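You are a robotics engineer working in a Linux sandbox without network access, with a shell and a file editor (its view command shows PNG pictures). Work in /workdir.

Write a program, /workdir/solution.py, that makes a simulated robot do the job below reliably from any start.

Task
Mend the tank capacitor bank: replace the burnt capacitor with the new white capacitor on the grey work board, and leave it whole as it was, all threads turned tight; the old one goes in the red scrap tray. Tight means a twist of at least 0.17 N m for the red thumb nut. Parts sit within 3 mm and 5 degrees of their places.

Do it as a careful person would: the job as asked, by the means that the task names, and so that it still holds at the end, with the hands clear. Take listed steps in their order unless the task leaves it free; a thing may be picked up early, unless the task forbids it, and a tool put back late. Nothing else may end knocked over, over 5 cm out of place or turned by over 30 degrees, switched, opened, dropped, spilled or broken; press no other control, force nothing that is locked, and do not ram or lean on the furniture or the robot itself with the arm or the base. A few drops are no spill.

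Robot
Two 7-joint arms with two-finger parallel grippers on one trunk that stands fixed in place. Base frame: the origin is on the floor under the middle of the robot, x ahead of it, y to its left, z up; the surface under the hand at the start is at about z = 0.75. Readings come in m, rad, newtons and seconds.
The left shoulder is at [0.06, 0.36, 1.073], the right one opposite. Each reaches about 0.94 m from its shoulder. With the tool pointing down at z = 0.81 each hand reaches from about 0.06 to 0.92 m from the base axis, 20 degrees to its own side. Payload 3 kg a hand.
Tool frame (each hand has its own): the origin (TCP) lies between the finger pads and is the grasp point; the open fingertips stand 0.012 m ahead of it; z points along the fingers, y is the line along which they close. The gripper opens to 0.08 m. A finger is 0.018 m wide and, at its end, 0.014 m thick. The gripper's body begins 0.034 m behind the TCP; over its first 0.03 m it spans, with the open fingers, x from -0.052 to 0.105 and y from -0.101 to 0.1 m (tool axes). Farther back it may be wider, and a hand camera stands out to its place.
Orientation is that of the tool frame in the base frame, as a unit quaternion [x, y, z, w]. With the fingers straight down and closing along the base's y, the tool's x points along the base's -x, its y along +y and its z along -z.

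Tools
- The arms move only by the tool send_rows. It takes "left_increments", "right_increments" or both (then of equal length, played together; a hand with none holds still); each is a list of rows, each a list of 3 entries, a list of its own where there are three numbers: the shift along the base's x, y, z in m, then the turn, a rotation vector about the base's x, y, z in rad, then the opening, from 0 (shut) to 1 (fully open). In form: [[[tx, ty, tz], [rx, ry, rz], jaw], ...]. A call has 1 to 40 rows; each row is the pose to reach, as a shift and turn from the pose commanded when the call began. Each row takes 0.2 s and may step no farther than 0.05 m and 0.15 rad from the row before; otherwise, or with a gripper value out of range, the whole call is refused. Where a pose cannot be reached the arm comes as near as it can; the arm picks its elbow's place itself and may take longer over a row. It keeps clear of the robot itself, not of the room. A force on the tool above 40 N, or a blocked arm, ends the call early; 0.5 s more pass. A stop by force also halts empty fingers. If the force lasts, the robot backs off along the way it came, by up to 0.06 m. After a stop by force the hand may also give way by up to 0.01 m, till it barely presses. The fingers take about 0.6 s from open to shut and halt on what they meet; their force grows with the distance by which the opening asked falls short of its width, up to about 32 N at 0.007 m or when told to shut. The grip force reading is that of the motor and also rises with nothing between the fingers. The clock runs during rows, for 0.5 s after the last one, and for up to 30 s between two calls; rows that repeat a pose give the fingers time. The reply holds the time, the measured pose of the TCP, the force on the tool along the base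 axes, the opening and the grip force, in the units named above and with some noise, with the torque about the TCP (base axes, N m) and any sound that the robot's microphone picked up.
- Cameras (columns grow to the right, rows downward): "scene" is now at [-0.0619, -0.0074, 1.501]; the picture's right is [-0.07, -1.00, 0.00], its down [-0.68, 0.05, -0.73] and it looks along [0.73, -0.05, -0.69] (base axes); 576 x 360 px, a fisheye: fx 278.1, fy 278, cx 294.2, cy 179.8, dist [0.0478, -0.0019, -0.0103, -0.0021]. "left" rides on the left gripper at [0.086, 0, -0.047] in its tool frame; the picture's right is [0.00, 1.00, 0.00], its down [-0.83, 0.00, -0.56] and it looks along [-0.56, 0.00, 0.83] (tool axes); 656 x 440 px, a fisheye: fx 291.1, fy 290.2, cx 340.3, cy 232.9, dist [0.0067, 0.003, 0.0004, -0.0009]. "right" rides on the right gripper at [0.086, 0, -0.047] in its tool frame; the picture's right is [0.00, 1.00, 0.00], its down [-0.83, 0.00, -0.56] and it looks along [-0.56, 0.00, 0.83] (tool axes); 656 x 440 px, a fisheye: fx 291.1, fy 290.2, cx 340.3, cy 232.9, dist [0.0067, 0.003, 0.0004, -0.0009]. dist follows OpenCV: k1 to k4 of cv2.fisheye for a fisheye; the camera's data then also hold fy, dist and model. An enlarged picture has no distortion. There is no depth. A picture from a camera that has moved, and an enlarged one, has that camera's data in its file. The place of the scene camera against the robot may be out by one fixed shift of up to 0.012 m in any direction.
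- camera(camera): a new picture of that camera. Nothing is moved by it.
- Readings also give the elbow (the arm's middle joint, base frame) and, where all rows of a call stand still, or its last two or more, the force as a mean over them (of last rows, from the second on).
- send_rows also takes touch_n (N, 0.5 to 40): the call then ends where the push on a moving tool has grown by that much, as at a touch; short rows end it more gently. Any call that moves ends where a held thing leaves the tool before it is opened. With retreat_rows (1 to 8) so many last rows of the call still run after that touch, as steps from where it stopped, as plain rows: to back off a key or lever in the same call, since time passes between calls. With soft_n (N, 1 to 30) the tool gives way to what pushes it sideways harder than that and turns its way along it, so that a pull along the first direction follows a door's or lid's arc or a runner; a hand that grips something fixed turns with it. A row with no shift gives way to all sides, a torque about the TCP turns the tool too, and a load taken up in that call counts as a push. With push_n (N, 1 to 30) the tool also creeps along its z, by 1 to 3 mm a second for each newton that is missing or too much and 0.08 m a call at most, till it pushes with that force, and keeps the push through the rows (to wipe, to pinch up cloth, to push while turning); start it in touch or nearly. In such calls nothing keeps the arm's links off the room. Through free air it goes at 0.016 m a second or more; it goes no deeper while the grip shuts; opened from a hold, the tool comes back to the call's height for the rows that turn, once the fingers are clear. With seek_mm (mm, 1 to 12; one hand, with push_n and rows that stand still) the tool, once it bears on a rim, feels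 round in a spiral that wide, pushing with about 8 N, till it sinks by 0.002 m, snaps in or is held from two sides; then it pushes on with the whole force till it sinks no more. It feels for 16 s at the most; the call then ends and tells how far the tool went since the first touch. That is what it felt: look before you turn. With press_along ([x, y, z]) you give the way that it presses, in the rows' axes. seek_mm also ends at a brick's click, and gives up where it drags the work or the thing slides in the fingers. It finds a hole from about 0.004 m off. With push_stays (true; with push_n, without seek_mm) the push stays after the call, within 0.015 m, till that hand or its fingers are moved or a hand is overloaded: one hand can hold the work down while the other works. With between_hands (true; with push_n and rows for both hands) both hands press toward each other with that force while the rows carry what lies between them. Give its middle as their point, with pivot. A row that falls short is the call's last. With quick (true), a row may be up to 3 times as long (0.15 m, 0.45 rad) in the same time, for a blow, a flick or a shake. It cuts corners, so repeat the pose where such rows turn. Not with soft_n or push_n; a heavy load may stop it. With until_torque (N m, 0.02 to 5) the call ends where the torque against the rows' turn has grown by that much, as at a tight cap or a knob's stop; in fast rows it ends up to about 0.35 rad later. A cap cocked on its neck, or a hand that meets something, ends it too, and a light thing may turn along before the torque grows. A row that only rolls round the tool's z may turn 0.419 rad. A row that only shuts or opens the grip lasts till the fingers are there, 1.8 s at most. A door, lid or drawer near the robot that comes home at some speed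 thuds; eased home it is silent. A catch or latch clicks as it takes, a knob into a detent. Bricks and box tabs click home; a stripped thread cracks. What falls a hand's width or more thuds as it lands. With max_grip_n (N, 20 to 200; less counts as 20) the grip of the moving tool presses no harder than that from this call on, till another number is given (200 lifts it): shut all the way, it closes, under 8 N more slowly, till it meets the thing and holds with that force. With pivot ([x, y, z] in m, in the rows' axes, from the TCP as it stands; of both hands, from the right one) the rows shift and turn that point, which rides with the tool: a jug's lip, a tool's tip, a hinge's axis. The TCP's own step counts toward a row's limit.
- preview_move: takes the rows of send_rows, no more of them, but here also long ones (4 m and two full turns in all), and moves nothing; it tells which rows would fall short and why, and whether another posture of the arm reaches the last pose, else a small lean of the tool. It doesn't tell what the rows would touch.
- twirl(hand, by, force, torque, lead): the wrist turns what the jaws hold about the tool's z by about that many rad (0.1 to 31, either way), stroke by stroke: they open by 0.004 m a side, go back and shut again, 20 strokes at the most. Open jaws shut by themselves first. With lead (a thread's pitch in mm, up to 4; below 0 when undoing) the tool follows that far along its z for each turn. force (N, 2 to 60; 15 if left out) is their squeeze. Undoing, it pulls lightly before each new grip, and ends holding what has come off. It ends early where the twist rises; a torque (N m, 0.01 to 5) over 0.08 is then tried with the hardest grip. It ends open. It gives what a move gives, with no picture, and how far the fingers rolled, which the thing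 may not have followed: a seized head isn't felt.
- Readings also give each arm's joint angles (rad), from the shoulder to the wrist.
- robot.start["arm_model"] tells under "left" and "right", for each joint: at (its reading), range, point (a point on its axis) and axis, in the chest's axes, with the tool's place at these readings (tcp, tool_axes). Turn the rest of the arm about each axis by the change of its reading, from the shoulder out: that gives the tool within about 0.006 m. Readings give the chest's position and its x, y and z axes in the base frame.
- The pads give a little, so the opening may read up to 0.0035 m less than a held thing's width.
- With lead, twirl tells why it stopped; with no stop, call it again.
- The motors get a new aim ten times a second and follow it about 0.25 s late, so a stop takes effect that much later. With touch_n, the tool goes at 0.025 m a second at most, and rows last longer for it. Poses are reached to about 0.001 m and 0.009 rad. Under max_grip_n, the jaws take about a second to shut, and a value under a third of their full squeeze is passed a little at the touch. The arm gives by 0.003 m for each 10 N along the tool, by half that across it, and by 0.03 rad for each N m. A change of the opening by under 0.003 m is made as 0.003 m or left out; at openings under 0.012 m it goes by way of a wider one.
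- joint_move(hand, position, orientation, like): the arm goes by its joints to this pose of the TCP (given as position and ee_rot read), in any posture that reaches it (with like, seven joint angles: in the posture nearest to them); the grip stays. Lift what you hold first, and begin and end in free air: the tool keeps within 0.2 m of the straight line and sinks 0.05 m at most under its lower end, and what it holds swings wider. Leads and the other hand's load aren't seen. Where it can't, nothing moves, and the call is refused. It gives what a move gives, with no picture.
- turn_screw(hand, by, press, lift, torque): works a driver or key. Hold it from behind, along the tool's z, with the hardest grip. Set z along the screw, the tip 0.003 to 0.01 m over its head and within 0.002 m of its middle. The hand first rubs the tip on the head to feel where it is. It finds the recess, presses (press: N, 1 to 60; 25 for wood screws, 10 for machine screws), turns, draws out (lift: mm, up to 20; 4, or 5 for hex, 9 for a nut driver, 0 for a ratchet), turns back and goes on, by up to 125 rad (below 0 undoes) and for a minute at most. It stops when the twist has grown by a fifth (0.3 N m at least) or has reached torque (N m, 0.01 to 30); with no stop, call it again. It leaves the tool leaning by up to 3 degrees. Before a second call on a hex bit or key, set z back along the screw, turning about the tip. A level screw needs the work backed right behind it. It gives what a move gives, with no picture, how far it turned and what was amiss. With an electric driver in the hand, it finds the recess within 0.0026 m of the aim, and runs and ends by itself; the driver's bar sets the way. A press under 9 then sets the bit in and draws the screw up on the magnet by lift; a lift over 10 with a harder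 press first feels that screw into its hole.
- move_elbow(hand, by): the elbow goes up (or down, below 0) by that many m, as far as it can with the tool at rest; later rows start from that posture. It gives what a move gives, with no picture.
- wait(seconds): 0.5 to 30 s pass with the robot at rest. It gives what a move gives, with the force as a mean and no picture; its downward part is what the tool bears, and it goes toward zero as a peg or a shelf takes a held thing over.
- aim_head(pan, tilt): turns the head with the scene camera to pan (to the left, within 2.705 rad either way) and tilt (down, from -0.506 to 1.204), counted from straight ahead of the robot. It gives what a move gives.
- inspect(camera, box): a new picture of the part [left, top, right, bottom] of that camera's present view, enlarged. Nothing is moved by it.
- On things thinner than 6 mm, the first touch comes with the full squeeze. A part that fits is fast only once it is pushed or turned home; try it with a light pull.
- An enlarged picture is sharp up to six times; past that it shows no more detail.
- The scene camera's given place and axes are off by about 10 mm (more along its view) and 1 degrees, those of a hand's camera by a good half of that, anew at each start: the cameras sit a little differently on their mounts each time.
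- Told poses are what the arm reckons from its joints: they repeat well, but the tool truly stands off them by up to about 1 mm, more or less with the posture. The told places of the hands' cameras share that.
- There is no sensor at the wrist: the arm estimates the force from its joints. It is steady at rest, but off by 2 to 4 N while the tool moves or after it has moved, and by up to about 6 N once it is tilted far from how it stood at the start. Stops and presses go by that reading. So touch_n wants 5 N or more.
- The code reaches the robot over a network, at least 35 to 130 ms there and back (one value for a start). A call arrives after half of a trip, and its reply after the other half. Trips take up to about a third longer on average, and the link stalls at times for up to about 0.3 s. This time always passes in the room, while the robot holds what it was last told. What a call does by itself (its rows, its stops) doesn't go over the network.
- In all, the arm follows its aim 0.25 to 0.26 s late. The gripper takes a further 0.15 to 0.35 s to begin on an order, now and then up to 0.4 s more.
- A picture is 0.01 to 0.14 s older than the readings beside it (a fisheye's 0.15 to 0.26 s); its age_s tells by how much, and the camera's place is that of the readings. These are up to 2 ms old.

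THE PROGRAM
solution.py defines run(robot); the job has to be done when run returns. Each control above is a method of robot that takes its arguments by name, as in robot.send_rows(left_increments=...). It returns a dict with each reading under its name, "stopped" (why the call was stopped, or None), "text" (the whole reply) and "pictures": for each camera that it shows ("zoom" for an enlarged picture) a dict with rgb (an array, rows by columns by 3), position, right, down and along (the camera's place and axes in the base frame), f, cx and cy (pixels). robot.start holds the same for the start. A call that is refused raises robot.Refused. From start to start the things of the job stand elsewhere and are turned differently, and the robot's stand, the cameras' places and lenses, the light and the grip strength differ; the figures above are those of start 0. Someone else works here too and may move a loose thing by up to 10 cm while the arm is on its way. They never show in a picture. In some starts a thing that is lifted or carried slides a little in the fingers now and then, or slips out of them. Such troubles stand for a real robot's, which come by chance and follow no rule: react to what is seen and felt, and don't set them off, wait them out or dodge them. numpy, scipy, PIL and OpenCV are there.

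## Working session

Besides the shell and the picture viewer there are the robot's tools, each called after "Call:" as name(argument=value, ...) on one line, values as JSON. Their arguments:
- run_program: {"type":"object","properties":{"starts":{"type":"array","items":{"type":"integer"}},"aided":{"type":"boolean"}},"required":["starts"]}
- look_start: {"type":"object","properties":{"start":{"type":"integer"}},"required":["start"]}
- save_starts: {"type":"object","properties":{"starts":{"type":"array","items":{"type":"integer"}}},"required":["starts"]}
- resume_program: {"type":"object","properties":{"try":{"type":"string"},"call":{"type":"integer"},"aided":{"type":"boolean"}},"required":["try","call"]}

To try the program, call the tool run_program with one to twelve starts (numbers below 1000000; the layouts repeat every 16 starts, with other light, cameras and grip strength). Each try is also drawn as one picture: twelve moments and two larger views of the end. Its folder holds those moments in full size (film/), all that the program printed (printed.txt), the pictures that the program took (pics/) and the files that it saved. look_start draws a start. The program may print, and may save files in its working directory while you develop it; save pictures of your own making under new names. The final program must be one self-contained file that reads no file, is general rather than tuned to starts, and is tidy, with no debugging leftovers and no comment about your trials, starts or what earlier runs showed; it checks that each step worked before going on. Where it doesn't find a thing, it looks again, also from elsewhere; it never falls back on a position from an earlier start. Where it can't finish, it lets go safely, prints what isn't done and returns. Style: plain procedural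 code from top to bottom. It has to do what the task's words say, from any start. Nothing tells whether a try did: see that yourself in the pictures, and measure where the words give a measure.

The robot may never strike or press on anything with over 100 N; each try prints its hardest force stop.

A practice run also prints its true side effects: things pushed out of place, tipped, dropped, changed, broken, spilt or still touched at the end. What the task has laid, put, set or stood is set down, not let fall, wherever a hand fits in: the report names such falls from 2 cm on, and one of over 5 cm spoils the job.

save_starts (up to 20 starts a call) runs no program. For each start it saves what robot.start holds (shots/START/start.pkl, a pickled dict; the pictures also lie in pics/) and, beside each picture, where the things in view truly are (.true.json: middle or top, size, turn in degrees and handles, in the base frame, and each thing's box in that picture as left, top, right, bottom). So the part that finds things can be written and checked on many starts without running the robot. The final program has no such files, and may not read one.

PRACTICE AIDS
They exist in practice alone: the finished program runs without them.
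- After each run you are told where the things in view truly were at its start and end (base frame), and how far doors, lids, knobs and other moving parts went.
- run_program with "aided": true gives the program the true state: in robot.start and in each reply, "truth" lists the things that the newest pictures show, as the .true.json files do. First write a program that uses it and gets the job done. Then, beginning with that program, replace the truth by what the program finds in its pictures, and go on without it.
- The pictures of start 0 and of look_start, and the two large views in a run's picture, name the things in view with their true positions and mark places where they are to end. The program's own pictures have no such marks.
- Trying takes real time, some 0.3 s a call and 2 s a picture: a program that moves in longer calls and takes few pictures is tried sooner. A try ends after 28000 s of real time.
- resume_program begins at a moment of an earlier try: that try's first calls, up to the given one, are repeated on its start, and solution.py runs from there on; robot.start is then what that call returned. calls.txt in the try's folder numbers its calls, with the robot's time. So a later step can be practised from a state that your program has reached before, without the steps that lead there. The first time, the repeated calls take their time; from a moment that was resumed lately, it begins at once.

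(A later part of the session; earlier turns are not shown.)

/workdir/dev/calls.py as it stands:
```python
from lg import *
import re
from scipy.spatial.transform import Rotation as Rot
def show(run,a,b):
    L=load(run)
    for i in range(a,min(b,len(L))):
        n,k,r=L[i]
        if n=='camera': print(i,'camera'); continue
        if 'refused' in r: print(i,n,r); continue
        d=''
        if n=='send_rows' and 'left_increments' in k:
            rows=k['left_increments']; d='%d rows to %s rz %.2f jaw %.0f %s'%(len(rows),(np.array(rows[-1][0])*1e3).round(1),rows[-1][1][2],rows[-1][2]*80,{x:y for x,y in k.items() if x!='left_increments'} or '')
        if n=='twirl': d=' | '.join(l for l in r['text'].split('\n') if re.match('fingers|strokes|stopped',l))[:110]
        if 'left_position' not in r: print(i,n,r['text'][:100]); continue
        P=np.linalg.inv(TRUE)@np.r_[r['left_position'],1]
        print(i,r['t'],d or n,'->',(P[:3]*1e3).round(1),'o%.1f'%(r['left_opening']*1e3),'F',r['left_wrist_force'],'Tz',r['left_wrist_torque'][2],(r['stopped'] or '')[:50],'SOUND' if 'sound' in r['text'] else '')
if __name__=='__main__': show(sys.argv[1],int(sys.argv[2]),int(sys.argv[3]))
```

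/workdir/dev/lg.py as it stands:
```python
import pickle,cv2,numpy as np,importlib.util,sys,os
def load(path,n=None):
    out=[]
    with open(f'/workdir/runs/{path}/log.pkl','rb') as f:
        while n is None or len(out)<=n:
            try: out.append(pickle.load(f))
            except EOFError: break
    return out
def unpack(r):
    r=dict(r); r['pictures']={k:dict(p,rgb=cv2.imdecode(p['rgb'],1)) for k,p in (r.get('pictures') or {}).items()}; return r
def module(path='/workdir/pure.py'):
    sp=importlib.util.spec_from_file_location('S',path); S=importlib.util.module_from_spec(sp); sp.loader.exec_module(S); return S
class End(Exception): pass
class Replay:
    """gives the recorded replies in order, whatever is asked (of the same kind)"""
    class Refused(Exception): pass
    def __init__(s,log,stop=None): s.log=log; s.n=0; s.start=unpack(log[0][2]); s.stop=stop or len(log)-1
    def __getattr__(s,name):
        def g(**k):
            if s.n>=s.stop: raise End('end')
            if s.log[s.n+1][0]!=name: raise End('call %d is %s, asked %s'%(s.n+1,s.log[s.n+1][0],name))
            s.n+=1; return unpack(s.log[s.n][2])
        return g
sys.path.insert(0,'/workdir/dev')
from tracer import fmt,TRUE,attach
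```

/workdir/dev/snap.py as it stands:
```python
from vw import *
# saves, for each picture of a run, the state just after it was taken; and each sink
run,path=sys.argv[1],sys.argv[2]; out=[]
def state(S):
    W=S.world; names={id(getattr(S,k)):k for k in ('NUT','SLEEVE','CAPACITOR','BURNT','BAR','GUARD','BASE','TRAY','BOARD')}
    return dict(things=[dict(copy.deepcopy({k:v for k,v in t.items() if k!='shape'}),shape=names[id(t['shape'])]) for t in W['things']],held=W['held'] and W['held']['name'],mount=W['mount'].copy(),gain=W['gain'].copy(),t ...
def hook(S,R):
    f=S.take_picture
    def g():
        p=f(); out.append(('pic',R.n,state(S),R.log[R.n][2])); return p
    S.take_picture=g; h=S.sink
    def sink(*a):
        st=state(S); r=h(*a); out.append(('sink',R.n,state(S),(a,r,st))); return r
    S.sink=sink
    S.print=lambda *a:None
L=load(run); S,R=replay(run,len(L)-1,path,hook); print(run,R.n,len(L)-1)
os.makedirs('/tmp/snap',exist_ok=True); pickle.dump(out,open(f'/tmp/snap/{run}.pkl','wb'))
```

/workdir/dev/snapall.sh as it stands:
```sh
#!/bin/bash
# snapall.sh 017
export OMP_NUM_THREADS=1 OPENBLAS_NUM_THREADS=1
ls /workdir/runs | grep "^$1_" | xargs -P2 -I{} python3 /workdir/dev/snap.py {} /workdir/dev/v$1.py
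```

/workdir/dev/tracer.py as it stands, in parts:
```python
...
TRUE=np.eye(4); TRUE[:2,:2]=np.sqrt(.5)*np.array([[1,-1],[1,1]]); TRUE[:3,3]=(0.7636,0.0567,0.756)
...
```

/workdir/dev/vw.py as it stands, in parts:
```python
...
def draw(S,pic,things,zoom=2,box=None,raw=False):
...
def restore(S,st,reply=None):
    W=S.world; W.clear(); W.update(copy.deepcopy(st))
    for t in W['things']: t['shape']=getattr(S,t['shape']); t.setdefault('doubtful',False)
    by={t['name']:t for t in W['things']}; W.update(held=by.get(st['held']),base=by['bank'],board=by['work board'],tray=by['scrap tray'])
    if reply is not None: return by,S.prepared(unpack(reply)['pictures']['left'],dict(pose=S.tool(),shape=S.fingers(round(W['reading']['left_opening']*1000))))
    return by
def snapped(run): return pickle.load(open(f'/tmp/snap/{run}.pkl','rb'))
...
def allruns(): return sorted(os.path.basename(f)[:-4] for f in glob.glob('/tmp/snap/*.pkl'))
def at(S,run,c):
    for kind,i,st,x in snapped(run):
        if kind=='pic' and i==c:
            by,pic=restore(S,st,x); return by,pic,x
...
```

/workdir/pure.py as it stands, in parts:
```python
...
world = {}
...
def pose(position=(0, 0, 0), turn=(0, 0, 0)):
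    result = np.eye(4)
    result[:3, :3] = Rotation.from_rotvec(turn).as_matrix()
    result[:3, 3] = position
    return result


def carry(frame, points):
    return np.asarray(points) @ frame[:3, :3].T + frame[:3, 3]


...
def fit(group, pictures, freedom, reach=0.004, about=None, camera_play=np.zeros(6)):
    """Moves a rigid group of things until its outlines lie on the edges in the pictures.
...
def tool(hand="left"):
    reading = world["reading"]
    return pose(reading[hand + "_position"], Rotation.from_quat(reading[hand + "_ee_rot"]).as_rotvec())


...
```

```bash
cd /workdir; cmp pure.py dev/v024.py && cp pure.py dev/v025.py; awk '/> transfer new/{f=1} f' runs/025_start24/trace.txt | cut -c1-170 | head -40; cd dev; python3 calls.py 025_start24 138 170 | cut -c1-220
```

```text
 283.8 141 > transfer new capacitor (-0.018,0.014)
 286.4 143    aim plan_grasp new capacitor (-0.018,0.014) 0.05 = <-135.6 20.2 42.0 y120.1 l0.0> 
 291.8 147    lift new capacitor = None grip [ 0.3  0.  41.8]
 298.0 150    track_load = None grip [ 0.3  0.  41.8]
 298.0 150    track_bank = 0.9704 <-0.1 0.5 -0.0 y-0.4 l0.0> 0.9704
 298.0 150    aim plan_release new capacitor (-0.018,0.014) 0.014 = <-18.3 0.5 55.8 y30.1 l0.1> 
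 305.8 157    sink 0.8118 0.008 = 0.0104 F[1.6, 1.1, 0.5]
 307.7 160    track_load = None grip [ 0.3  0.  41.8]
 307.7 160    track_bank = 0.9694 <0.2 0.7 -0.0 y-0.3 l0.0> 0.9694
 307.7 160    aim plan_release new capacitor (-0.018,0.014) 0.014 = <-18.0 0.7 55.8 y30.1 l0.1> 
 316.8 168    sink 0.8118 0.008 = 0.0107 F[3.1, 3.1, -0.1]
 318.8 171    track_load = None grip [ 0.3  0.  41.8]
 318.8 171    track_bank = 0.9694 <-0.2 0.6 -0.0 y-0.4 l0.0> 0.9694
 318.8 171    aim plan_release new capacitor (-0.018,0.014) 0.014 = <-18.4 0.6 55.8 y30.1 l0.1> 
 324.5 176    sink 0.8118 0.008 = 0.0105 F[1.3, -2.0, 1.0]
 326.4 179    track_load = None grip [ 0.3  0.  41.8]
 326.4 179    track_bank = 0.9852 <-0.0 0.7 -0.0 y-0.4 l0.0> 0.9852
 326.4 179    aim plan_release new capacitor (-0.018,0.014) 0.014 = <-18.2 0.7 55.8 y30.1 l0.1> 
 330.9 183    sink 0.8118 0.008 = 0.0105 F[-1.5, 1.0, -0.2]
 332.9 186    track_load = None grip [ 0.3  0.  41.8]
 332.9 186    track_bank = 0.9852 <-0.2 0.6 -0.0 y-0.4 l0.0> 0.9852
 332.9 186    aim plan_release new capacitor (-0.018,0.014) 0.014 = <-18.4 0.6 55.8 y30.1 l0.1> 
 341.6 194    sink 0.8118 0.008 = 0.0106 F[1.1, 1.3, 1.8]
 343.6 197    track_load = None grip [ 0.3  0.  41.8]
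 343.6 197    track_bank = 0.985 <-0.3 0.9 -0.0 y-0.4 l0.0> 0.985
 343.6 197    aim plan_release new capacitor (-0.018,0.014) 0.014 = <-18.5 0.9 55.8 y30.1 l0.1> 
 353.1 205    sink 0.8118 0.008 = 0.01099 F[3.4, 0.9, 2.3]
 355.2 208    track_load = None grip [ 0.3  0.  41.8]
 355.2 208    track_bank = 0.9701 <-0.4 0.7 0.0 y-0.4 l0.0> 0.9701
 355.2 208    aim plan_release new capacitor (-0.018,0.014) 0.014 = <-18.6 0.7 55.8 y30.1 l0.1> 
 363.2 215    sink 0.8118 0.008 = 0.0106 F[-0.5, -0.7, 1.2]
 368.0 218    track_load = None grip [ 0.3  0.  41.8]
 368.0 218    aim plan_release new capacitor parked 0.014 = <-144.1 81.0 41.8 y90.1 l0.1> 
 371.8 221 > withdraw
138 281.6 3 rows to [  0.    0.  -12.3] rz 0.00 jaw 0 {'touch_n': 7} -> [-254.5   33.7   49.3] o24.7 F [-1.3, 2.0, -0.1] Tz -0.06 stopped in row 3 (left hand): the force on the too 
139 282.6 1 rows to [0. 0. 0.] rz 0.00 jaw 38  -> [-254.5   33.7   49.3] o37.6 F [-1.4, 2.0, 0.0] Tz -0.05  
140 283.8 3 rows to [ 0.  0. 30.] rz 0.00 jaw 38  -> [-254.6   34.5   79.5] o37.6 F [-0.2, 0.7, 0.3] Tz -0.24  
141 camera
142 286.4 9 rows to [94.1 73.7 12.5] rz 0.52 jaw 38  -> [-135.9   19.4   92. ] o37.6 F [-0.6, -0.3, 0.4] Tz -0.23  
143 camera
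144 287.9 3 rows to [ -0.4   0.8 -20. ] rz 0.01 jaw 38  -> [-135.6   20.4   71.6] o37.6 F [1.3, 0.4, -0.2] Tz -0.04  
145 289.6 6 rows to [  0.    0.  -29.6] rz -0.00 jaw 38 {'touch_n': 7} -> [-135.6   19.9   41.7] o37.6 F [2.1, 2.6, -0.9] Tz -0.06  
146 290.8 1 rows to [0. 0. 0.] rz 0.00 jaw 0  -> [-135.7   19.9   41.8] o24.9 F [2.4, 2.6, -0.5] Tz -0.1  
147 291.8 2 rows to [0.  0.  5.1] rz 0.00 jaw 0 {'touch_n': 15} -> [-135.6   20.3   46.5] o24.9 F [0.9, 2.3, -1.2] Tz -0.15  
148 297.0 22 rows to [96.6 69.3 29.3] rz -1.57 jaw 0  -> [-18.8   1.   76.2] o24.1 F [0.1, 2.3, -0.4] Tz -0.19  
149 298.0 2 rows to [0. 0. 0.] rz 0.00 jaw 0  -> [-18.8   1.   76.3] o24.1 F [0.1, 2.2, -0.1] Tz -0.21  
150 camera
151 299.6 3 rows to [  0.7  -0.  -10.5] rz -0.01 jaw 0  -> [-17.8   0.3  66.3] o24.1 F [0.7, 0.9, 0.2] Tz -0.06  
152 300.6 2 rows to [-0.5 -0.2 -0.5] rz 0.00 jaw 0  -> [-18.6   1.1  66.4] o24.1 F [0.7, 1.6, 2.2] Tz -0.17  
153 301.6 2 rows to [ 0.6 -0.2 -0.6] rz 0.00 jaw 0  -> [-18.    0.6  66.3] o24.1 F [-0.7, 1.3, 2.1] Tz -0.14  
154 302.6 2 rows to [-0.2 -0.3 -0.5] rz 0.00 jaw 0  -> [-17.9  -0.1  66.2] o24.1 F [-0.8, 2.5, 3.4] Tz -0.11  
155 303.5 2 rows to [-0.7  0.1 -0.4] rz -0.00 jaw 0  -> [-18.1   0.4  66.2] o24.1 F [1.1, 1.4, 2.6] Tz -0.11  
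156 304.6 4 rows to [  0.    0.  -18.4] rz -0.00 jaw 0 {'touch_n': 7} -> [-18.1   0.7  66.2] o24.1 F [2.4, 1.7, -0.4] Tz -0.04 stopped in row 3 (left hand): the force on the too 
157 305.8 4 rows to [  0.    0.  -18.4] rz 0.00 jaw 0 {'touch_n': 9} -> [-18.1   0.3  66.2] o24.1 F [1.6, 1.1, 0.5] Tz -0.13 stopped in row 3 (left hand): the force on the too 
158 306.5 1 rows to [0.  0.  0.6] rz 0.00 jaw 0 {'touch_n': 20} -> [-18.1   0.8  66.3] o24.1 F [3.1, 1.7, -0.3] Tz -0.1  
159 307.7 3 rows to [ 0.1 -0.4  9.5] rz -0.00 jaw 0  -> [-19.2   0.4  75.9] o24.1 F [1.1, 0.6, -0.7] Tz -0.14  
160 camera
161 309.1 3 rows to [  0.2  -0.3 -10.1] rz 0.00 jaw 0  -> [-18.6   0.1  66.6] o24.1 F [2.5, 0.7, 0.7] Tz -0.03  
162 310.3 3 rows to [-0.4 -0.5 -0.8] rz 0.00 jaw 0  -> [-18.7   0.2  66.6] o24.1 F [3.7, 2.0, 1.8] Tz 0.07  
163 311.3 2 rows to [-0.2 -0.5 -0.8] rz -0.01 jaw 0  -> [-18.7   0.2  66.6] o24.1 F [3.6, 2.2, 3.7] Tz -0.08  
164 312.3 2 rows to [-0.2 -0.5 -0.8] rz 0.00 jaw 0  -> [-18.7  -0.3  66.6] o24.1 F [2.8, 4.9, 5.6] Tz -0.09  
165 313.5 3 rows to [-0.6 -0.2 -0.8] rz 0.00 jaw 0  -> [-18.7  -0.4  66.6] o24.1 F [2.9, 4.8, 5.5] Tz -0.1  
166 314.6 3 rows to [-0.6 -0.1 -0.8] rz 0.00 jaw 0  -> [-19.   -0.3  66.6] o24.1 F [3.8, 5.3, 7.0] Tz -0.08  
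167 315.7 4 rows to [  0.    0.  -18.8] rz 0.00 jaw 0 {'touch_n': 7} -> [-19.4  -0.2  66.4] o24.1 F [4.9, 2.6, -0.8] Tz -0.16 stopped in row 2 (left hand): the force on the too 
168 316.8 4 rows to [  0.    0.  -18.6] rz 0.00 jaw 0 {'touch_n': 9} -> [-20.   -0.2  66.5] o24.1 F [3.1, 3.1, -0.1] Tz -0.16 stopped in row 3 (left hand): the force on the too 
169 317.6 1 rows to [0.  0.  0.3] rz 0.00 jaw 0 {'touch_n': 20} -> [-20.2  -0.5  66.6] o24.1 F [3.8, 3.0, -0.1] Tz -0.17  
```

```bash
cd /workdir && awk '/> transfer new/{f=1} f' runs/025_start39/trace.txt | cut -c1-170 | head -32; echo; awk '/> transfer bus bar \(/{f=1} f' runs/025_start59/trace.txt | cut -c1-170 | head -60
```

```text
 280.2 137 > transfer new capacitor (-0.018,0.014)
 282.7 139    aim plan_grasp new capacitor (-0.018,0.014) 0.05 = <-146.1 27.5 42.0 y105.2 l0.0> 
 288.4 143    lift new capacitor = None grip [-0.  -0.  41.7]
 292.4 147 > find new capacitor
 295.9 149    search new capacitor (pic) = (<-191.1 -4.0 13.1 y121.8 l90.0>,0.8756) 
 302.7 153    search new capacitor (pic,pic) 0.06 = (<-190.8 -3.0 13.1 y121.5 l90.0>,0.8612) 
 302.7 153    search new capacitor (pic,pic) 0.06 = (<-190.9 -3.0 12.9 y121.5 l89.7>,0.8493) 
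 302.7 153    examine new capacitor <-191.1 -4.0 13.1 y121.8 l90.0> = True <-151.6 21.0 13.1 y121.5 l90.0> loose
 302.7 153    aim plan_grasp new capacitor (-0.018,0.014) 0.05 = None 
 315.1 157    search new capacitor (pic) = (<-137.9 29.8 -0.0 y120.4 l0.0>,0.1962) 
 315.1 157    track new capacitor = False <-151.6 21.0 13.1 y121.5 l90.0> 0.1962
 315.1 159    aim plan_grasp new capacitor parked 0.05 = <-159.3 16.3 20.6 y31.5 l30.1> 
 320.9 163    lift new capacitor = None grip [ 3.5  0.  11. ]
 327.1 167    track_load = None grip [ 3.5  0.  11. ]
 327.1 168    aim plan_release new capacitor parked 0.014 = <-191.8 151.4 12.1 y90.2 l28.2> 
 329.9 170    sink 0.7681 0.008 = -0.0001236 F[1.4, -2.7, 0.9]
 332.1 173    track new capacitor = False <-192.0 148.5 0.7 y-179.9 l1.5> 0
 332.1 173 > find new capacitor
 334.2 175    search new capacitor (pic) = (<-200.9 188.9 7.1 y6.0 l90.0>,0.6859) 
 341.2 179    search new capacitor (pic,pic) 0.06 = (<-198.0 189.1 7.1 y2.1 l90.0>,0.6374) 
 341.2 179    search new capacitor (pic,pic) 0.06 = (<-197.4 188.5 3.1 y1.0 l83.6>,0.6122) 
 341.2 179    examine new capacitor <-200.9 188.9 7.1 y6.0 l90.0> = True <-196.4 143.1 7.1 y2.1 l90.0> loose
 341.2 179    aim plan_grasp new capacitor (-0.018,0.014) 0.05 = None 
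 353.2 183    track new capacitor = False <-196.4 143.1 7.1 y2.1 l90.0> 0
 353.2 185    aim plan_grasp new capacitor parked 0.05 = <-197.7 180.1 12.1 y92.1 l30.1> 
 360.5 191 > find new capacitor
 365.0 193    search new capacitor (pic) = (<-199.6 189.3 7.1 y3.8 l90.0>,0.5896) 
 371.9 197    search new capacitor (pic,pic) 0.06 = (<-196.6 189.2 7.1 y0.4 l90.0>,0.6072) 
 371.9 197    search new capacitor (pic,pic) 0.06 = (<-194.9 189.4 6.2 y-2.2 l87.6>,0.5623) 
 371.9 197    examine new capacitor <-199.6 189.3 7.1 y3.8 l90.0> = True <-196.3 143.2 7.1 y0.4 l90.0> loose
 371.9 197    aim plan_grasp new capacitor (-0.018,0.014) 0.05 = None 
 384.1 201    search new capacitor (pic) = (<-204.4 209.0 -6.0 y-4.8 l0.0>,0.3086) 

 346.8 173 > transfer bus bar (0,0.06)
 350.7 175    aim plan_grasp bus bar (0,0.06) 0.05 = <-79.0 119.7 14.9 y90.2 l0.0> 
 356.0 179    lift bus bar = None grip [ 0.3 -0.  20.4]
 361.0 183 > find bus bar
 364.2 185    track sleeve 1 = False <-127.7 80.7 0.5 y75.2 l0.0> 0.175
 364.2 185    search nut 1 (pic) = (<-86.2 93.9 -0.2 y-72.9 l0.0>,0.1333) 
 364.2 185    track nut 1 = False <-95.2 80.3 -0.3 y-76.6 l0.0> 0.1333
 364.2 185    search bus bar (pic) = (<-214.3 71.7 -0.2 y47.5 l0.0>,0.3999) 
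 383.7 187    track sleeve 1 = False <-127.7 80.7 0.5 y75.2 l0.0> 0.0716
 383.7 187    search nut 1 (pic) = (<-94.5 80.8 -0.2 y-64.1 l0.0>,0.219) 
 383.7 187    track nut 1 = False <-95.2 80.3 -0.3 y-76.6 l0.0> 0.219
 383.7 187    search bus bar (pic) = (<-265.0 71.2 9.8 y11.9 l90.0>,0.5992) 
 391.1 189    search sleeve 1 (pic) = (<-125.7 80.5 -0.2 y74.7 l0.0>,0.2688) 
 391.1 189    track sleeve 1 = False <-127.7 80.7 0.5 y75.2 l0.0> 0.2688
 391.1 189    search nut 1 (pic) = (<-94.0 80.5 -0.2 y-87.2 l0.0>,0.4) 
 391.1 189    track nut 1 = False <-95.2 80.3 -0.3 y-76.6 l0.0> 0.4
 394.9 191    examine bus bar <-265.0 71.2 9.8 y11.9 l90.0> = False None loose
 399.7 193    search sleeve 1 (pic) = (<-125.6 79.7 -0.2 y78.3 l0.0>,0.2444) 
 399.7 193    track sleeve 1 = False <-127.7 80.7 0.5 y75.2 l0.0> 0.2444
 399.7 193    search nut 1 (pic) = (<-95.1 79.9 -0.2 y-97.6 l0.0>,0.3139) 
 399.7 193    track nut 1 = False <-95.2 80.3 -0.3 y-76.6 l0.0> 0.1469
 399.7 193    search bus bar (pic) = (<-56.0 92.5 9.8 y-33.8 l90.0>,0.2425) 
 408.0 195    search sleeve 1 (pic) = (<-128.9 95.4 -0.2 y76.4 l0.0>,0.1975) 
 408.0 195    track sleeve 1 = False <-127.7 80.7 0.5 y75.2 l0.0> 0.1975
 408.0 195    search nut 1 (pic) = (<-95.2 95.1 -0.2 y-75.9 l0.0>,0.2342) 
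 408.0 195    track nut 1 = False <-95.2 80.3 -0.3 y-76.6 l0.0> 0.2342
 411.8 197    search bus bar (pic) = (<7.0 59.1 9.8 y-12.1 l90.0>,0.3244) 
 422.5 199    search bus bar (pic) = (<-63.9 77.8 9.8 y-4.8 l90.0>,0.3319) 
 427.6 201    search bus bar (pic) = (<-68.3 52.7 -0.2 y79.0 l0.0>,0.3761) 
 434.0 203    search bus bar (pic) = (<-63.5 78.8 9.8 y-3.0 l90.0>,0.2818) 
 434.0 203 > withdraw
```

```bash
cd /workdir/dev && for s in 24 39 59; do OMP_NUM_THREADS=1 python3 snap.py 025_start$s /workdir/dev/v025.py & done; wait; python3 calls.py 025_start24 215 228 | cut -c1-220; cat > t80.py <<'E'
from vw import *
S=module()
ims=[]
for run,c in (('025_start24',150),('025_start24',160),('025_start24',218)):
    by,pic,x=at(S,run,c); ims.append(draw(S,pic,[by['new capacitor']],2,(190,150,490,440)))
    print([ (t['name'],np.round((np.linalg.inv(TRUE)@np.r_[t['centre'],1])[:3]*1e3,1)) for t in x.get('truth',[]) if 'white' in t['name']] if isinstance(x.get('truth'),list) else x.get('truth'))
cv2.imwrite('/workdir/m.png',np.hstack(ims))
E
python3 t80.py | cut -c1-600
```

```text
025_start24 227 227
025_start59 206 206
025_start39 326 326
215 363.2 4 rows to [  0.    0.  -18.6] rz -0.00 jaw 0 {'touch_n': 9} -> [-16.3   1.7  66.4] o24.1 F [-0.5, -0.7, 1.2] Tz -0.07 stopped in row 3 (left hand): the force on the too 
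216 364.0 1 rows to [0.  0.  0.4] rz -0.00 jaw 0 {'touch_n': 20} -> [-16.1   2.1  66.5] o24.1 F [0.3, -1.1, 1.1] Tz -0.1  
217 368.0 17 rows to [-146.4  -34.7  -10.7] rz 1.05 jaw 0  -> [-143.    82.    55.9] o23.9 F [0.3, 0.6, 2.4] Tz -0.19  
218 camera
219 369.5 3 rows to [ -0.1  -1.5 -10.1] rz -0.00 jaw 0  -> [-144.    78.7   52.3] o24.1 F [0.3, 1.6, 10.8] Tz -0.19  
220 370.6 3 rows to [-1.7  1.6 -6.5] rz 0.00 jaw 0  -> [-143.8   78.3   51.9] o24.1 F [2.1, -0.4, 21.1] Tz -0.03  
221 371.8 3 rows to [-2.2  1.7 -6.1] rz -0.00 jaw 0  -> [-143.8   78.3   51.8] o24.1 F [4.2, -2.6, 28.7] Tz -0.15  
222 373.0 3 rows to [-2.1  1.7  4. ] rz 0.00 jaw 0  -> [-143.7   81.5   52.4] o24.1 F [5.3, -1.7, 24.9] Tz -0.1  
223 374.2 3 rows to [-0.  -0.6  3.4] rz 0.00 jaw 0  -> [-144.1   82.6   52.4] o24.1 F [4.5, 0.1, 20.3] Tz -0.12  
224 375.4 3 rows to [ 1.1 -1.1  3.4] rz 0.00 jaw 0  -> [-144.5   83.3   52.6] o24.1 F [3.7, 0.7, 13.8] Tz -0.22  
225 376.8 1 rows to [0. 0. 0.] rz 0.00 jaw 36  -> [-144.8   83.2   52.7] o36.3 F [-0.3, 2.2, 0.7] Tz -0.09  
226 381.1 19 rows to [ 0.   0.  91.3] rz -0.00 jaw 36 {'touch_n': 20} -> [-145.7   86.8  135.5] o36.3 F [0.5, 0.8, -1.0] Tz -0.15  
227 382.5 4 rows to [  0.    0.  108.5] rz -0.00 jaw 36  -> [-145.3   87.   243.2] o36.3 F [-0.2, 0.6, -1.8] Tz -0.09  
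[('white capacitor', array([54.2, -0.1, 40. ])), ('white capacitor', array([17.5, -0.1, 40. ])), ('white capacitor', array([-18.6,   0.6,  51. ])), ('white capacitor', array([-54. ,   0.6,  40. ]))]
[('white capacitor', array([54.2, -0.1, 40. ])), ('white capacitor', array([17.5, -0.1, 40. ])), ('white capacitor', array([-19.3,  -0.1,  50. ])), ('white capacitor', array([-54. ,   0.6,  40. ]))]
[('white capacitor', array([53.5, -0.8, 40. ])), ('white capacitor', array([17.5, -0.1, 40. ])), ('white capacitor', array([-143.8,   80.5,   30. ])), ('white capacitor', array([-54. ,   0.6,  40. ]))]
```

View /workdir/m.png

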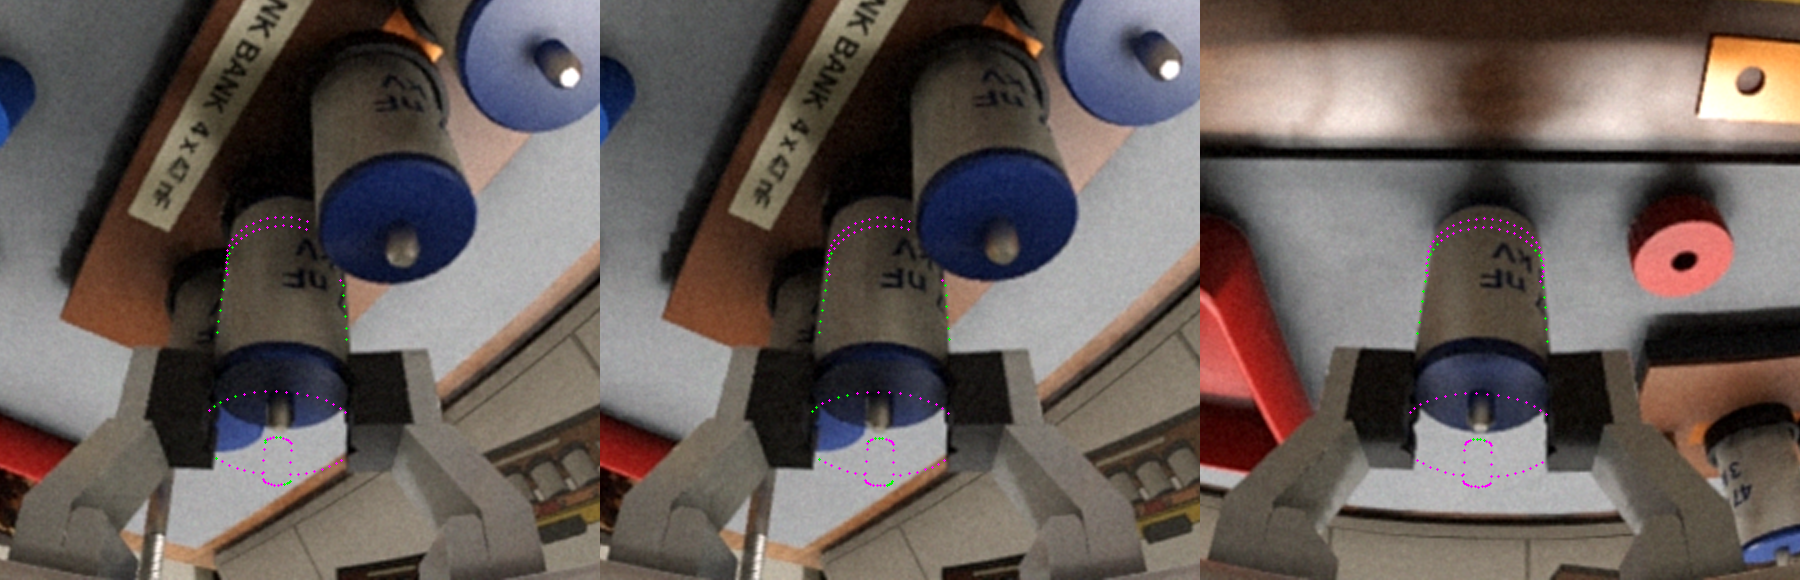

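```bash
cd /workdir/dev && ./snapall.sh 025 >/dev/null 2>&1; ./snapall.sh 024 > /dev/null 2>&1; ls /tmp/snap | cut -c1-3 | uniq -c; cat > t81.py <<'E'
from vw import *
S=module()
CZ=dict(nut=('thumb',.0065),sleeve=('sleeve',.009),burnt=('burnt',.0265),new=('white',.0265),guard=('guard',.0095),bus=('bus',.0085))
rows=[]
for run in allruns():
    for kind,c,st,x in snapped(run):
        if kind!='pic' or not st['held'] or not x.get('truth'): continue
        h=[t for t in st['things'] if t['name']==st['held']][0]
        key,cz=CZ[h['name'].split()[0]]; P=h['pose']@np.r_[0,0,cz,1]
        tr=[np.array(t['centre']) for t in x['truth'] if key in t['name'] and 'centre' in t]
        if not tr: continue
        d=min((t-P[:3] for t in tr),key=np.linalg.norm)
        if np.linalg.norm(d)>0.025: continue
        rows.append((run,c,h['name'],d*1e3,h.get('toppled'),st['reading']['left_opening']*1e3))
pickle.dump(rows,open('/tmp/slides.pkl','wb'))
print(len(rows))
for n in CZ:
    z=np.array([r[3][2] for r in rows if r[2].startswith(n) and not r[4]]); print(n,len(z),np.percentile(z,[5,50,95]).round(1))
for r in rows:
    if np.linalg.norm(r[3])>2.8 and not r[4]: print(r[0],r[1],r[2],r[3].round(1),round(r[5],1))
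E
python3 t81.py
```

```text
      5 012
     12 013
     12 016
     12 017
     12 018
     12 019
     12 021
     12 022
      2 024
     12 025
1407
nut 351 [-1.2 -0.1  1. ]
sleeve 363 [-1.  -0.1  0.8]
burnt 132 [-2.   0.   0.8]
new 114 [-10.1   0.    1.1]
guard 187 [-1.1  0.1  1.6]
bus 218 [-1.   0.2  3.2]
012_start2 138 burnt capacitor [  0.2  -0.3 -12. ] 24.3
013_start16 193 bus bar [-2.6  3.2  3.5] 19.6
013_start16 199 bus bar [-3.   3.2  3.7] 19.6
013_start16 205 bus bar [-4.4  3.6  4. ] 19.6
013_start16 211 bus bar [-3.4  3.7  4.7] 19.4
013_start16 282 guard [-2.3  2.4  1.5] 49.2
013_start16 288 guard [-1.7  1.6  1.7] 49.2
013_start16 294 guard [-1.6  3.   1.8] 49.2
013_start21 209 bus bar [ 2.4 -2.2  0.7] 19.4
013_start21 264 guard [-2.6  2.1 -0.5] 49.2
013_start21 270 guard [-2.4  1.8 -0.2] 49.2
013_start21 276 guard [-2.6  1.9  0.5] 49.2
013_start21 282 guard [-2.2  1.9  0.4] 49.2
013_start22 208 guard [-2.3  2.2  1.9] 49.3
013_start22 214 guard [-1.9  2.   2. ] 49.3
013_start22 220 guard [-1.9  1.8  1.7] 49.3
013_start22 226 guard [-2.6  2.   2.9] 49.3
013_start22 232 guard [-1.4  2.1  2.2] 49.3
013_start22 238 guard [-2.2  1.3  1.7] 49.3
016_start16 163 bus bar [-1.7  2.8  2.9] 19.4
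016_start16 169 bus bar [-1.1  2.1  1.6] 19.4
016_start16 180 bus bar [-3.   3.9  4.1] 19.4
016_start16 191 bus bar [-4.5  5.   4.3] 19.4
016_start16 199 bus bar [-3.7  4.4  3.6] 19.4
016_start16 210 bus bar [-4.4  4.2  3.7] 19.4
016_start16 223 bus bar [-3.2  3.6  4.3] 19.6
016_start16 231 bus bar [-1.7  2.3  1.6] 19.6
016_start21 212 guard [-2.6  1.4 -1. ] 49.2
016_start22 163 bus bar [-2.1  1.9  0.4] 19.4
016_start22 173 bus bar [-2.1  2.3  1.6] 19.4
016_start22 184 bus bar [-1.7  1.4  1.8] 19.4
016_start22 206 bus bar [-2.8  3.3  3.1] 19.4
016_start22 212 bus bar [-2.7  3.4  3.3] 19.4
016_start22 254 guard [-2.1  2.2  0.6] 49.3
016_start24 206 guard [-1.   1.3 -3.9] 49.0
016_start36 173 bus bar [-1.2  2.3  1.6] 19.6
016_start36 184 bus bar [-2.2  2.9  2.8] 19.6
016_start36 190 bus bar [-3.6  4.3  3.5] 19.6
017_start14 60 nut 1 [ 2.7 -1.4  0.2] 23.4
018_start45 213 guard [-1.4  2.3 -5.8] 49.0
018_start52 172 bus bar [-1.6  2.   1.3] 19.2
018_start52 178 bus bar [-2.   1.3  1.9] 19.6
019_start2 120 sleeve 2 [ 1.9 -2.1  1.2] 17.0
019_start2 163 burnt capacitor [ 0.8 -1.6 -2.8] 24.6
021_start0 382 nut 2 [-0.2  0.2 -3.3] 23.6
021_start1 286 guard [-1.9  1.3  1.9] 49.3
021_start4 265 new capacitor [-0.5 -0.8 -7.2] 25.0
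021_start4 271 new capacitor [-0.6 -1.1 -6.4] 25.0
021_start4 277 new capacitor [-1.3 -0.9 -6.3] 25.0
021_start4 283 new capacitor [-0.4 -0.7 -6.3] 25.0
021_start4 290 new capacitor [-0.5 -1.  -5.8] 25.0
021_start4 299 new capacitor [-1.2 -1.1 -6.1] 25.0
021_start4 308 new capacitor [-0.4 -0.9 -6.4] 25.0
021_start4 314 new capacitor [-0.2 -1.3 -7.2] 25.0
021_start4 320 new capacitor [-0.5  0.1 -6.1] 25.0
021_start4 326 new capacitor [-0.9  0.4 -5.5] 25.0
021_start4 332 new capacitor [-2.5  0.7 -5.5] 25.0
022_start56 78 guard [ 0.  -0.5 -3.4] 49.1
022_start56 300 sleeve 2 [ 1.6  0.7 -2.7] 17.2
022_start60 176 new capacitor [ -1.9  -0.4 -12. ] 24.0
022_start64 116 bus bar [ 0.2 -0.2 -3.2] 19.1
025_start24 134 burnt capacitor [ 0.6 -0.3 -2.9] 24.7
025_start24 150 new capacitor [  0.3  -0.4 -10. ] 24.1
025_start24 160 new capacitor [  0.2  -0.7 -10.6] 24.1
025_start24 171 new capacitor [  0.1   0.1 -10. ] 24.1
025_start24 179 new capacitor [ -0.2  -1.  -10.5] 24.1
025_start24 186 new capacitor [ -0.5  -1.1 -10.3] 24.1
025_start24 197 new capacitor [  0.1  -0.7 -10.8] 24.1
025_start24 208 new capacitor [ -0.2  -0.2 -10. ] 23.9
025_start24 218 new capacitor [  0.8  -1.8 -10.6] 23.9
```

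```bash
cd /workdir/dev && cat > t82.py <<'E'
from vw import *
from multiprocessing import Pool
S=module()
rows=pickle.load(open('/tmp/slides.pkl','rb'))
def job(run):
    out=[]; want={r[1]:r for r in rows if r[0]==run}
    for kind,c,st,x in snapped(run):
        if kind!='pic' or c not in want: continue
        by,pic=restore(S,st,x); h=S.world['held']; res=[]
        for slide in np.arange(6)*0.003:
            guess=S.tool()@S.pose(S.UP*slide)@h['grip']
            found,share=S.fit([dict(h,pose=guess)],[pic],S.IN_FINGERS,reach=0.0025,about=S.tool())
            res.append((((found-h['pose'])[:3,3]@S.tool()[:3,2])*1e3,share or 0))
        top=(S.carry(np.linalg.inv(S.tool())@h['pose'],h['shape']['bulk'])[:,2]).min()
        out.append((run,c,h['name'],want[c][3]@S.tool()[:3,2],np.array(res),want[c][4],st['reading']['left_opening']*1e3,h['grip'].copy()))
    return out
with Pool(2) as p: R=sum(p.map(job,sorted({r[0] for r in rows if r[0]>='016'})),[])
pickle.dump(R,open('/tmp/slides2.pkl','wb')); print(len(R))
E
OMP_NUM_THREADS=1 OPENBLAS_NUM_THREADS=1 timeout 550 python3 t82.py; cat > t83.py <<'E'
import pickle,numpy as np
R=pickle.load(open('/tmp/slides2.pkl','rb'))
def pick(res,n,k):
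    best,score=0,0.5
    for d,s in res[:n]:
        if s-k*abs(d)>score: best,score=d,s-k*abs(d)
    return best,score
for run,c,name,true,res,top,o,g in R:
    a,sa=pick(res,3,0.01); b,sb=pick(res,6,0.01)
    if abs(a-b)>1 or abs(b-true)>2.5 or true>2.5 : print(run,c,name,'T' if top else '','true %.1f old %.1f new %.1f'%(true,a,b),' '.join('%.0f:%.2f'%tuple(r) for r in res))
for n in ('nut','sleeve','burnt','new','guard','bus'):
    s=np.array([pick(r[4],6,0.01)[1] for r in R if r[2].startswith(n)]); print(n,len(s),'unseen',(s<=0.5).sum(),np.percentile(s,[10,50]).round(2))
E
python3 t83.py | cut -c1-170
```

```text
1119
016_start16 163 bus bar  true -2.9 old -0.4 new -0.4 -0:0.90 -0:0.88 6:0.26 6:0.26 9:0.13 17:0.05
016_start16 180 bus bar  true -4.2 old -0.7 new -0.7 -1:0.94 -0:0.89 7:0.21 7:0.21 8:0.14 17:0.05
016_start16 191 bus bar  true -4.4 old -0.2 new -0.2 -0:0.95 0:0.93 8:0.21 9:0.18 9:0.14 19:0.02
016_start16 199 bus bar  true -3.5 old -0.0 new -0.0 -0:0.94 -0:0.91 7:0.16 7:0.16 7:0.22 18:0.02
016_start16 210 bus bar  true -3.6 old -0.3 new -0.3 -0:0.95 0:0.94 10:0.14 11:0.16 11:0.13 18:0.05
016_start22 206 bus bar  true -3.1 old -0.1 new -0.1 -0:0.82 0:0.82 8:0.12 10:0.13 13:0.13 13:0.13
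016_start22 212 bus bar  true -3.3 old -0.7 new -0.7 -1:0.93 -1:0.92 7:0.17 9:0.13 14:0.07 14:0.06
016_start24 206 guard  true 3.9 old 4.7 new 4.7 5:0.97 5:0.97 5:0.97 5:0.97 18:0.02 18:0.02
016_start36 190 bus bar  true -3.5 old -0.4 new -0.4 -1:0.86 -0:0.87 5:0.22 5:0.22 9:0.13 18:0.00
017_start2 55 nut 1  true -1.2 old 1.7 new 1.7 2:1.00 2:1.00 2:1.00 2:1.00 2:1.00 3:0.10
017_start4 55 nut 1  true -0.6 old 2.5 new 2.5 3:1.00 3:1.00 3:1.00 2:1.00 12:0.03 19:0.04
018_start45 213 guard  true 5.8 old 5.7 new 5.7 6:1.00 6:1.00 6:1.00 6:1.00 12:0.00 18:0.04
018_start50 129 burnt capacitor  true 2.7 old 1.3 new 1.3 1:0.53 1:0.53 1:0.53 12:0.21 14:0.23 14:0.23
019_start2 163 burnt capacitor  true 2.8 old 4.1 new 4.1 -2:0.37 4:0.72 4:0.72 4:0.72 16:0.26 16:0.26
021_start0 382 nut 2  true 3.3 old 3.6 new 3.6 4:1.00 4:1.00 4:1.00 4:1.00 10:0.06 10:0.06
021_start1 187 burnt capacitor T true -0.7 old 2.3 new 2.3 2:0.62 2:0.62 2:0.62 2:0.65 6:0.39 7:0.30
021_start10 187 new capacitor T true 2.7 old 0.0 new 0.0 -0:0.00 3:0.00 6:0.00 9:0.00 12:0.00 15:0.00
021_start15 236 new capacitor T true 2.6 old -0.1 new -0.1 -0:0.74 -0:0.73 6:0.13 6:0.12 6:0.09 17:0.03
021_start4 243 new capacitor T true 3.5 old 1.8 new 1.9 2:0.82 2:0.83 2:0.85 2:0.87 12:0.03 12:0.03
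021_start4 265 new capacitor  true 7.2 old 0.8 new 0.8 1:0.77 1:0.77 1:0.77 10:0.00 10:0.00 16:0.06
021_start4 271 new capacitor  true 6.4 old -0.0 new -0.0 -0:0.78 -0:0.78 6:0.00 10:0.00 10:0.00 15:0.06
021_start4 277 new capacitor  true 6.3 old -0.2 new -0.2 -0:0.79 -0:0.79 9:0.00 9:0.00 9:0.00 15:0.06
021_start4 283 new capacitor  true 6.3 old 0.0 new 0.0 0:0.77 0:0.77 5:0.00 10:0.00 10:0.00 15:0.06
021_start4 290 new capacitor  true 5.8 old -0.3 new -0.3 -0:0.77 -0:0.76 9:0.02 9:0.00 9:0.00 15:0.06
021_start4 299 new capacitor  true 6.1 old -0.1 new -0.1 -0:0.78 -0:0.78 9:0.00 9:0.00 9:0.00 15:0.06
021_start4 308 new capacitor  true 6.4 old -0.2 new -0.2 -0:0.79 -0:0.79 10:0.00 10:0.00 10:0.00 15:0.06
021_start4 314 new capacitor  true 7.2 old 0.2 new 0.2 0:0.74 0:0.74 0:0.77 10:0.00 10:0.00 17:0.05
021_start4 320 new capacitor  true 6.1 old -0.2 new -0.2 -0:0.73 -0:0.74 -0:0.57 8:0.00 13:0.00 17:0.04
021_start4 326 new capacitor  true 5.5 old 0.0 new 0.0 2:0.39 2:0.22 2:0.22 2:0.11 15:0.06 15:0.06
021_start4 332 new capacitor  true 5.5 old 0.0 new 0.0 0:0.37 2:0.05 2:0.05 2:0.02 14:0.04 14:0.04
021_start7 132 burnt capacitor  true 1.5 old -1.0 new -1.0 -1:0.59 0:0.56 -1:0.61 12:0.20 13:0.21 13:0.22
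022_start56 78 guard  true 3.4 old 2.2 new 2.2 2:0.63 2:0.63 2:0.63 9:0.00 15:0.04 15:0.04
022_start56 300 sleeve 2  true 2.7 old 0.7 new 0.7 1:0.92 1:0.92 1:0.92 9:0.00 12:0.00 15:0.00
022_start60 176 new capacitor  true 12.0 old 0.0 new 0.0 -2:0.08 5:0.09 5:0.09 10:0.15 13:0.39 13:0.39
022_start64 116 bus bar  true 3.2 old 2.7 new 2.7 3:0.92 3:0.92 3:0.92 8:0.33 12:0.20 13:0.19
025_start16 158 new capacitor  true 2.7 old 3.0 new 3.0 3:0.75 3:0.75 3:0.75 9:0.00 12:0.02 13:0.00
025_start24 134 burnt capacitor  true 2.9 old 3.8 new 3.8 1:0.48 4:0.63 4:0.65 4:0.63 14:0.23 14:0.23
025_start24 150 new capacitor  true 10.0 old 0.0 new 0.0 2:0.12 2:0.12 10:0.59 10:0.59 10:0.57 10:0.57
025_start24 160 new capacitor  true 10.6 old 0.0 new 0.0 2:0.12 2:0.12 7:0.14 10:0.59 10:0.59 10:0.59
025_start24 171 new capacitor  true 10.0 old 0.0 new 9.9 2:0.14 2:0.12 10:0.57 10:0.62 11:0.60 11:0.61
025_start24 179 new capacitor  true 10.5 old 0.0 new 0.0 2:0.17 2:0.17 6:0.05 11:0.59 11:0.59 11:0.59
025_start24 186 new capacitor  true 10.3 old 0.0 new 0.0 3:0.10 3:0.10 7:0.10 11:0.57 11:0.55 11:0.55
025_start24 197 new capacitor  true 10.8 old 0.0 new 11.1 3:0.14 3:0.12 6:0.07 11:0.68 11:0.68 11:0.68
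025_start24 208 new capacitor  true 10.0 old 0.0 new 10.3 0:0.18 2:0.14 7:0.17 10:0.63 11:0.52 11:0.52
025_start24 218 new capacitor  true 10.6 old 0.0 new 10.6 3:0.10 3:0.09 7:0.20 11:0.82 11:0.82 11:0.72
nut 293 unseen 0 [0.84 0.96]
sleeve 290 unseen 6 [0.93 0.99]
burnt 107 unseen 3 [0.55 0.65]
new 119 unseen 21 [0.5  0.64]
guard 139 unseen 6 [0.56 0.98]
bus 171 unseen 0 [0.82 0.96]
```

```bash
cd /workdir/dev && cat > t84.py <<'E'
import pickle,numpy as np
R=pickle.load(open('/tmp/slides2.pkl','rb'))
print('low ones:')
for run,c,name,true,res,top,o,g in R:
    if res[:,1].max()<0.52: print(run,c,name,'T' if top else '','true %.1f'%true,' '.join('%.0f:%.2f'%tuple(r) for r in res))
print('false far hypotheses:')
F=[(max([s for d,s in res if abs(d-true)>4] or [0]),max([s for d,s in res if abs(d-true)<=4] or [0]),run,c,name,top) for run,c,name,true,res,top,o,g in R if not (run=='021_start4' and 'new' in name)]
for f in sorted(F,reverse=True)[:14]: print('%.2f vs %.2f'%f[:2],*f[2:])
E
python3 t84.py | cut -c1-150
```

```text
low ones:
016_start17 173 new capacitor  true 0.4 -1:0.51 -0:0.49 6:0.00 6:0.00 11:0.00 15:0.02
016_start17 181 new capacitor  true -0.1 -0:0.43 -0:0.43 6:0.05 6:0.05 11:0.00 15:0.04
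016_start17 189 new capacitor  true 0.4 -0:0.44 -0:0.44 6:0.13 6:0.10 11:0.00 15:0.02
016_start21 201 guard  true -0.6 -0:0.49 -0:0.44 12:0.03 12:0.03 12:0.02 12:0.02
016_start21 212 guard  true 1.0 1:0.42 1:0.42 1:0.41 13:0.03 13:0.04 13:0.03
016_start21 223 guard  true -0.1 -0:0.45 -0:0.45 12:0.03 12:0.03 12:0.03 12:0.03
016_start21 232 guard  true -0.6 -0:0.40 -0:0.40 12:0.03 12:0.03 12:0.03 12:0.02
018_start44 130 burnt capacitor  true 0.4 0:0.51 0:0.51 0:0.51 11:0.25 11:0.26 11:0.28
018_start46 142 new capacitor  true -0.0 -0:0.50 -0:0.50 8:0.07 8:0.09 8:0.09 18:0.09
018_start51 222 guard  true -1.2 -0:0.52 -0:0.52 11:0.03 11:0.03 11:0.03 11:0.03
018_start53 155 new capacitor  true -0.7 -0:0.49 -0:0.49 6:0.00 10:0.04 14:0.17 14:0.17
018_start53 158 new capacitor  true 0.3 1:0.52 1:0.52 1:0.52 11:0.02 11:0.00 17:0.02
019_start3 141 sleeve 1 T true 0.5 0:0.40 0:0.40 6:0.00 9:0.00 12:0.00 15:0.00
019_start4 141 sleeve 1 T true 0.4 -0:0.46 -0:0.46 6:0.00 9:0.00 12:0.00 16:0.02
021_start0 249 new capacitor T true 1.3 -0:0.00 3:0.00 7:0.00 8:0.00 14:0.00 15:0.00
021_start10 151 burnt capacitor  true -0.3 -0:0.50 -0:0.50 9:0.24 9:0.24 12:0.28 17:0.40
021_start10 187 new capacitor T true 2.7 -0:0.00 3:0.00 6:0.00 9:0.00 12:0.00 15:0.00
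021_start15 318 new capacitor T true 0.2 -0:0.00 3:0.00 5:0.00 9:0.00 9:0.00 15:0.00
021_start15 322 new capacitor T true 0.4 -2:0.23 3:0.00 3:0.00 8:0.00 9:0.00 16:0.06
021_start15 325 new capacitor T true 0.4 -0:0.00 -0:0.34 3:0.00 8:0.00 8:0.00 16:0.03
021_start4 326 new capacitor  true 5.5 2:0.39 2:0.22 2:0.22 2:0.11 15:0.06 15:0.06
021_start4 332 new capacitor  true 5.5 0:0.37 2:0.05 2:0.05 2:0.02 14:0.04 14:0.04
022_start56 194 new capacitor T true 0.0 -1:0.00 -1:0.00 -1:0.00 -1:0.00 -1:0.00 12:0.00
022_start56 340 guard  true 1.4 -1:0.37 -1:0.37 6:0.00 12:0.04 12:0.04 12:0.04
022_start58 264 guard  true 0.5 -0:0.52 -0:0.50 6:0.00 13:0.03 13:0.03 13:0.03
022_start59 255 sleeve 2  true -0.5 -0:0.00 3:0.00 6:0.00 9:0.00 12:0.00 15:0.00
022_start59 274 sleeve 1  true 0.7 -0:0.00 3:0.00 6:0.00 9:0.00 12:0.00 15:0.00
022_start60 176 new capacitor  true 12.0 -2:0.08 5:0.09 5:0.09 10:0.15 13:0.39 13:0.39
022_start62 138 burnt capacitor  true -0.4 -1:0.48 -1:0.46 8:0.22 8:0.22 12:0.24 15:0.25
022_start62 218 sleeve 1  true 0.2 -0:0.00 3:0.00 6:0.03 10:0.05 11:0.02 15:0.00
022_start62 222 sleeve 1  true -0.1 0:0.00 3:0.00 6:0.06 10:0.02 11:0.02 15:0.02
022_start63 218 new capacitor T true 0.2 -0:0.00 3:0.00 6:0.00 10:0.03 13:0.13 14:0.10
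022_start63 322 new capacitor T true 0.2 0:0.00 3:0.00 6:0.00 9:0.00 12:0.00 15:0.00
022_start66 266 burnt capacitor  true 0.0 -0:0.39 -0:0.37 -0:0.07 11:0.08 12:0.10 12:0.09
022_start66 281 new capacitor  true -0.4 1:0.44 1:0.44 4:0.00 9:0.05 10:0.02 15:0.06
025_start17 210 guard  true 1.2 1:0.48 1:0.49 11:0.04 11:0.04 11:0.04 11:0.04
025_start39 167 new capacitor T true 0.8 0:0.00 3:0.00 6:0.00 9:0.00 12:0.00 15:0.00
false far hypotheses:
0.95 vs 0.00 016_start16 191 bus bar None
0.94 vs 0.95 016_start16 210 bus bar None
0.50 vs 0.75 016_start16 233 bus bar None
0.46 vs 0.70 019_start6 133 burnt capacitor False
0.46 vs 0.69 019_start6 131 burnt capacitor False
0.42 vs 0.56 016_start34 129 burnt capacitor None
0.42 vs 0.58 016_start41 136 burnt capacitor None
0.41 vs 0.69 022_start67 138 burnt capacitor False
0.40 vs 0.69 018_start45 130 burnt capacitor None
0.40 vs 0.50 021_start10 151 burnt capacitor False
0.40 vs 0.82 019_start2 228 bus bar False
0.39 vs 0.66 025_start67 132 burnt capacitor False
0.39 vs 0.65 025_start72 136 burnt capacitor False
0.39 vs 0.65 021_start1 187 burnt capacitor True
```

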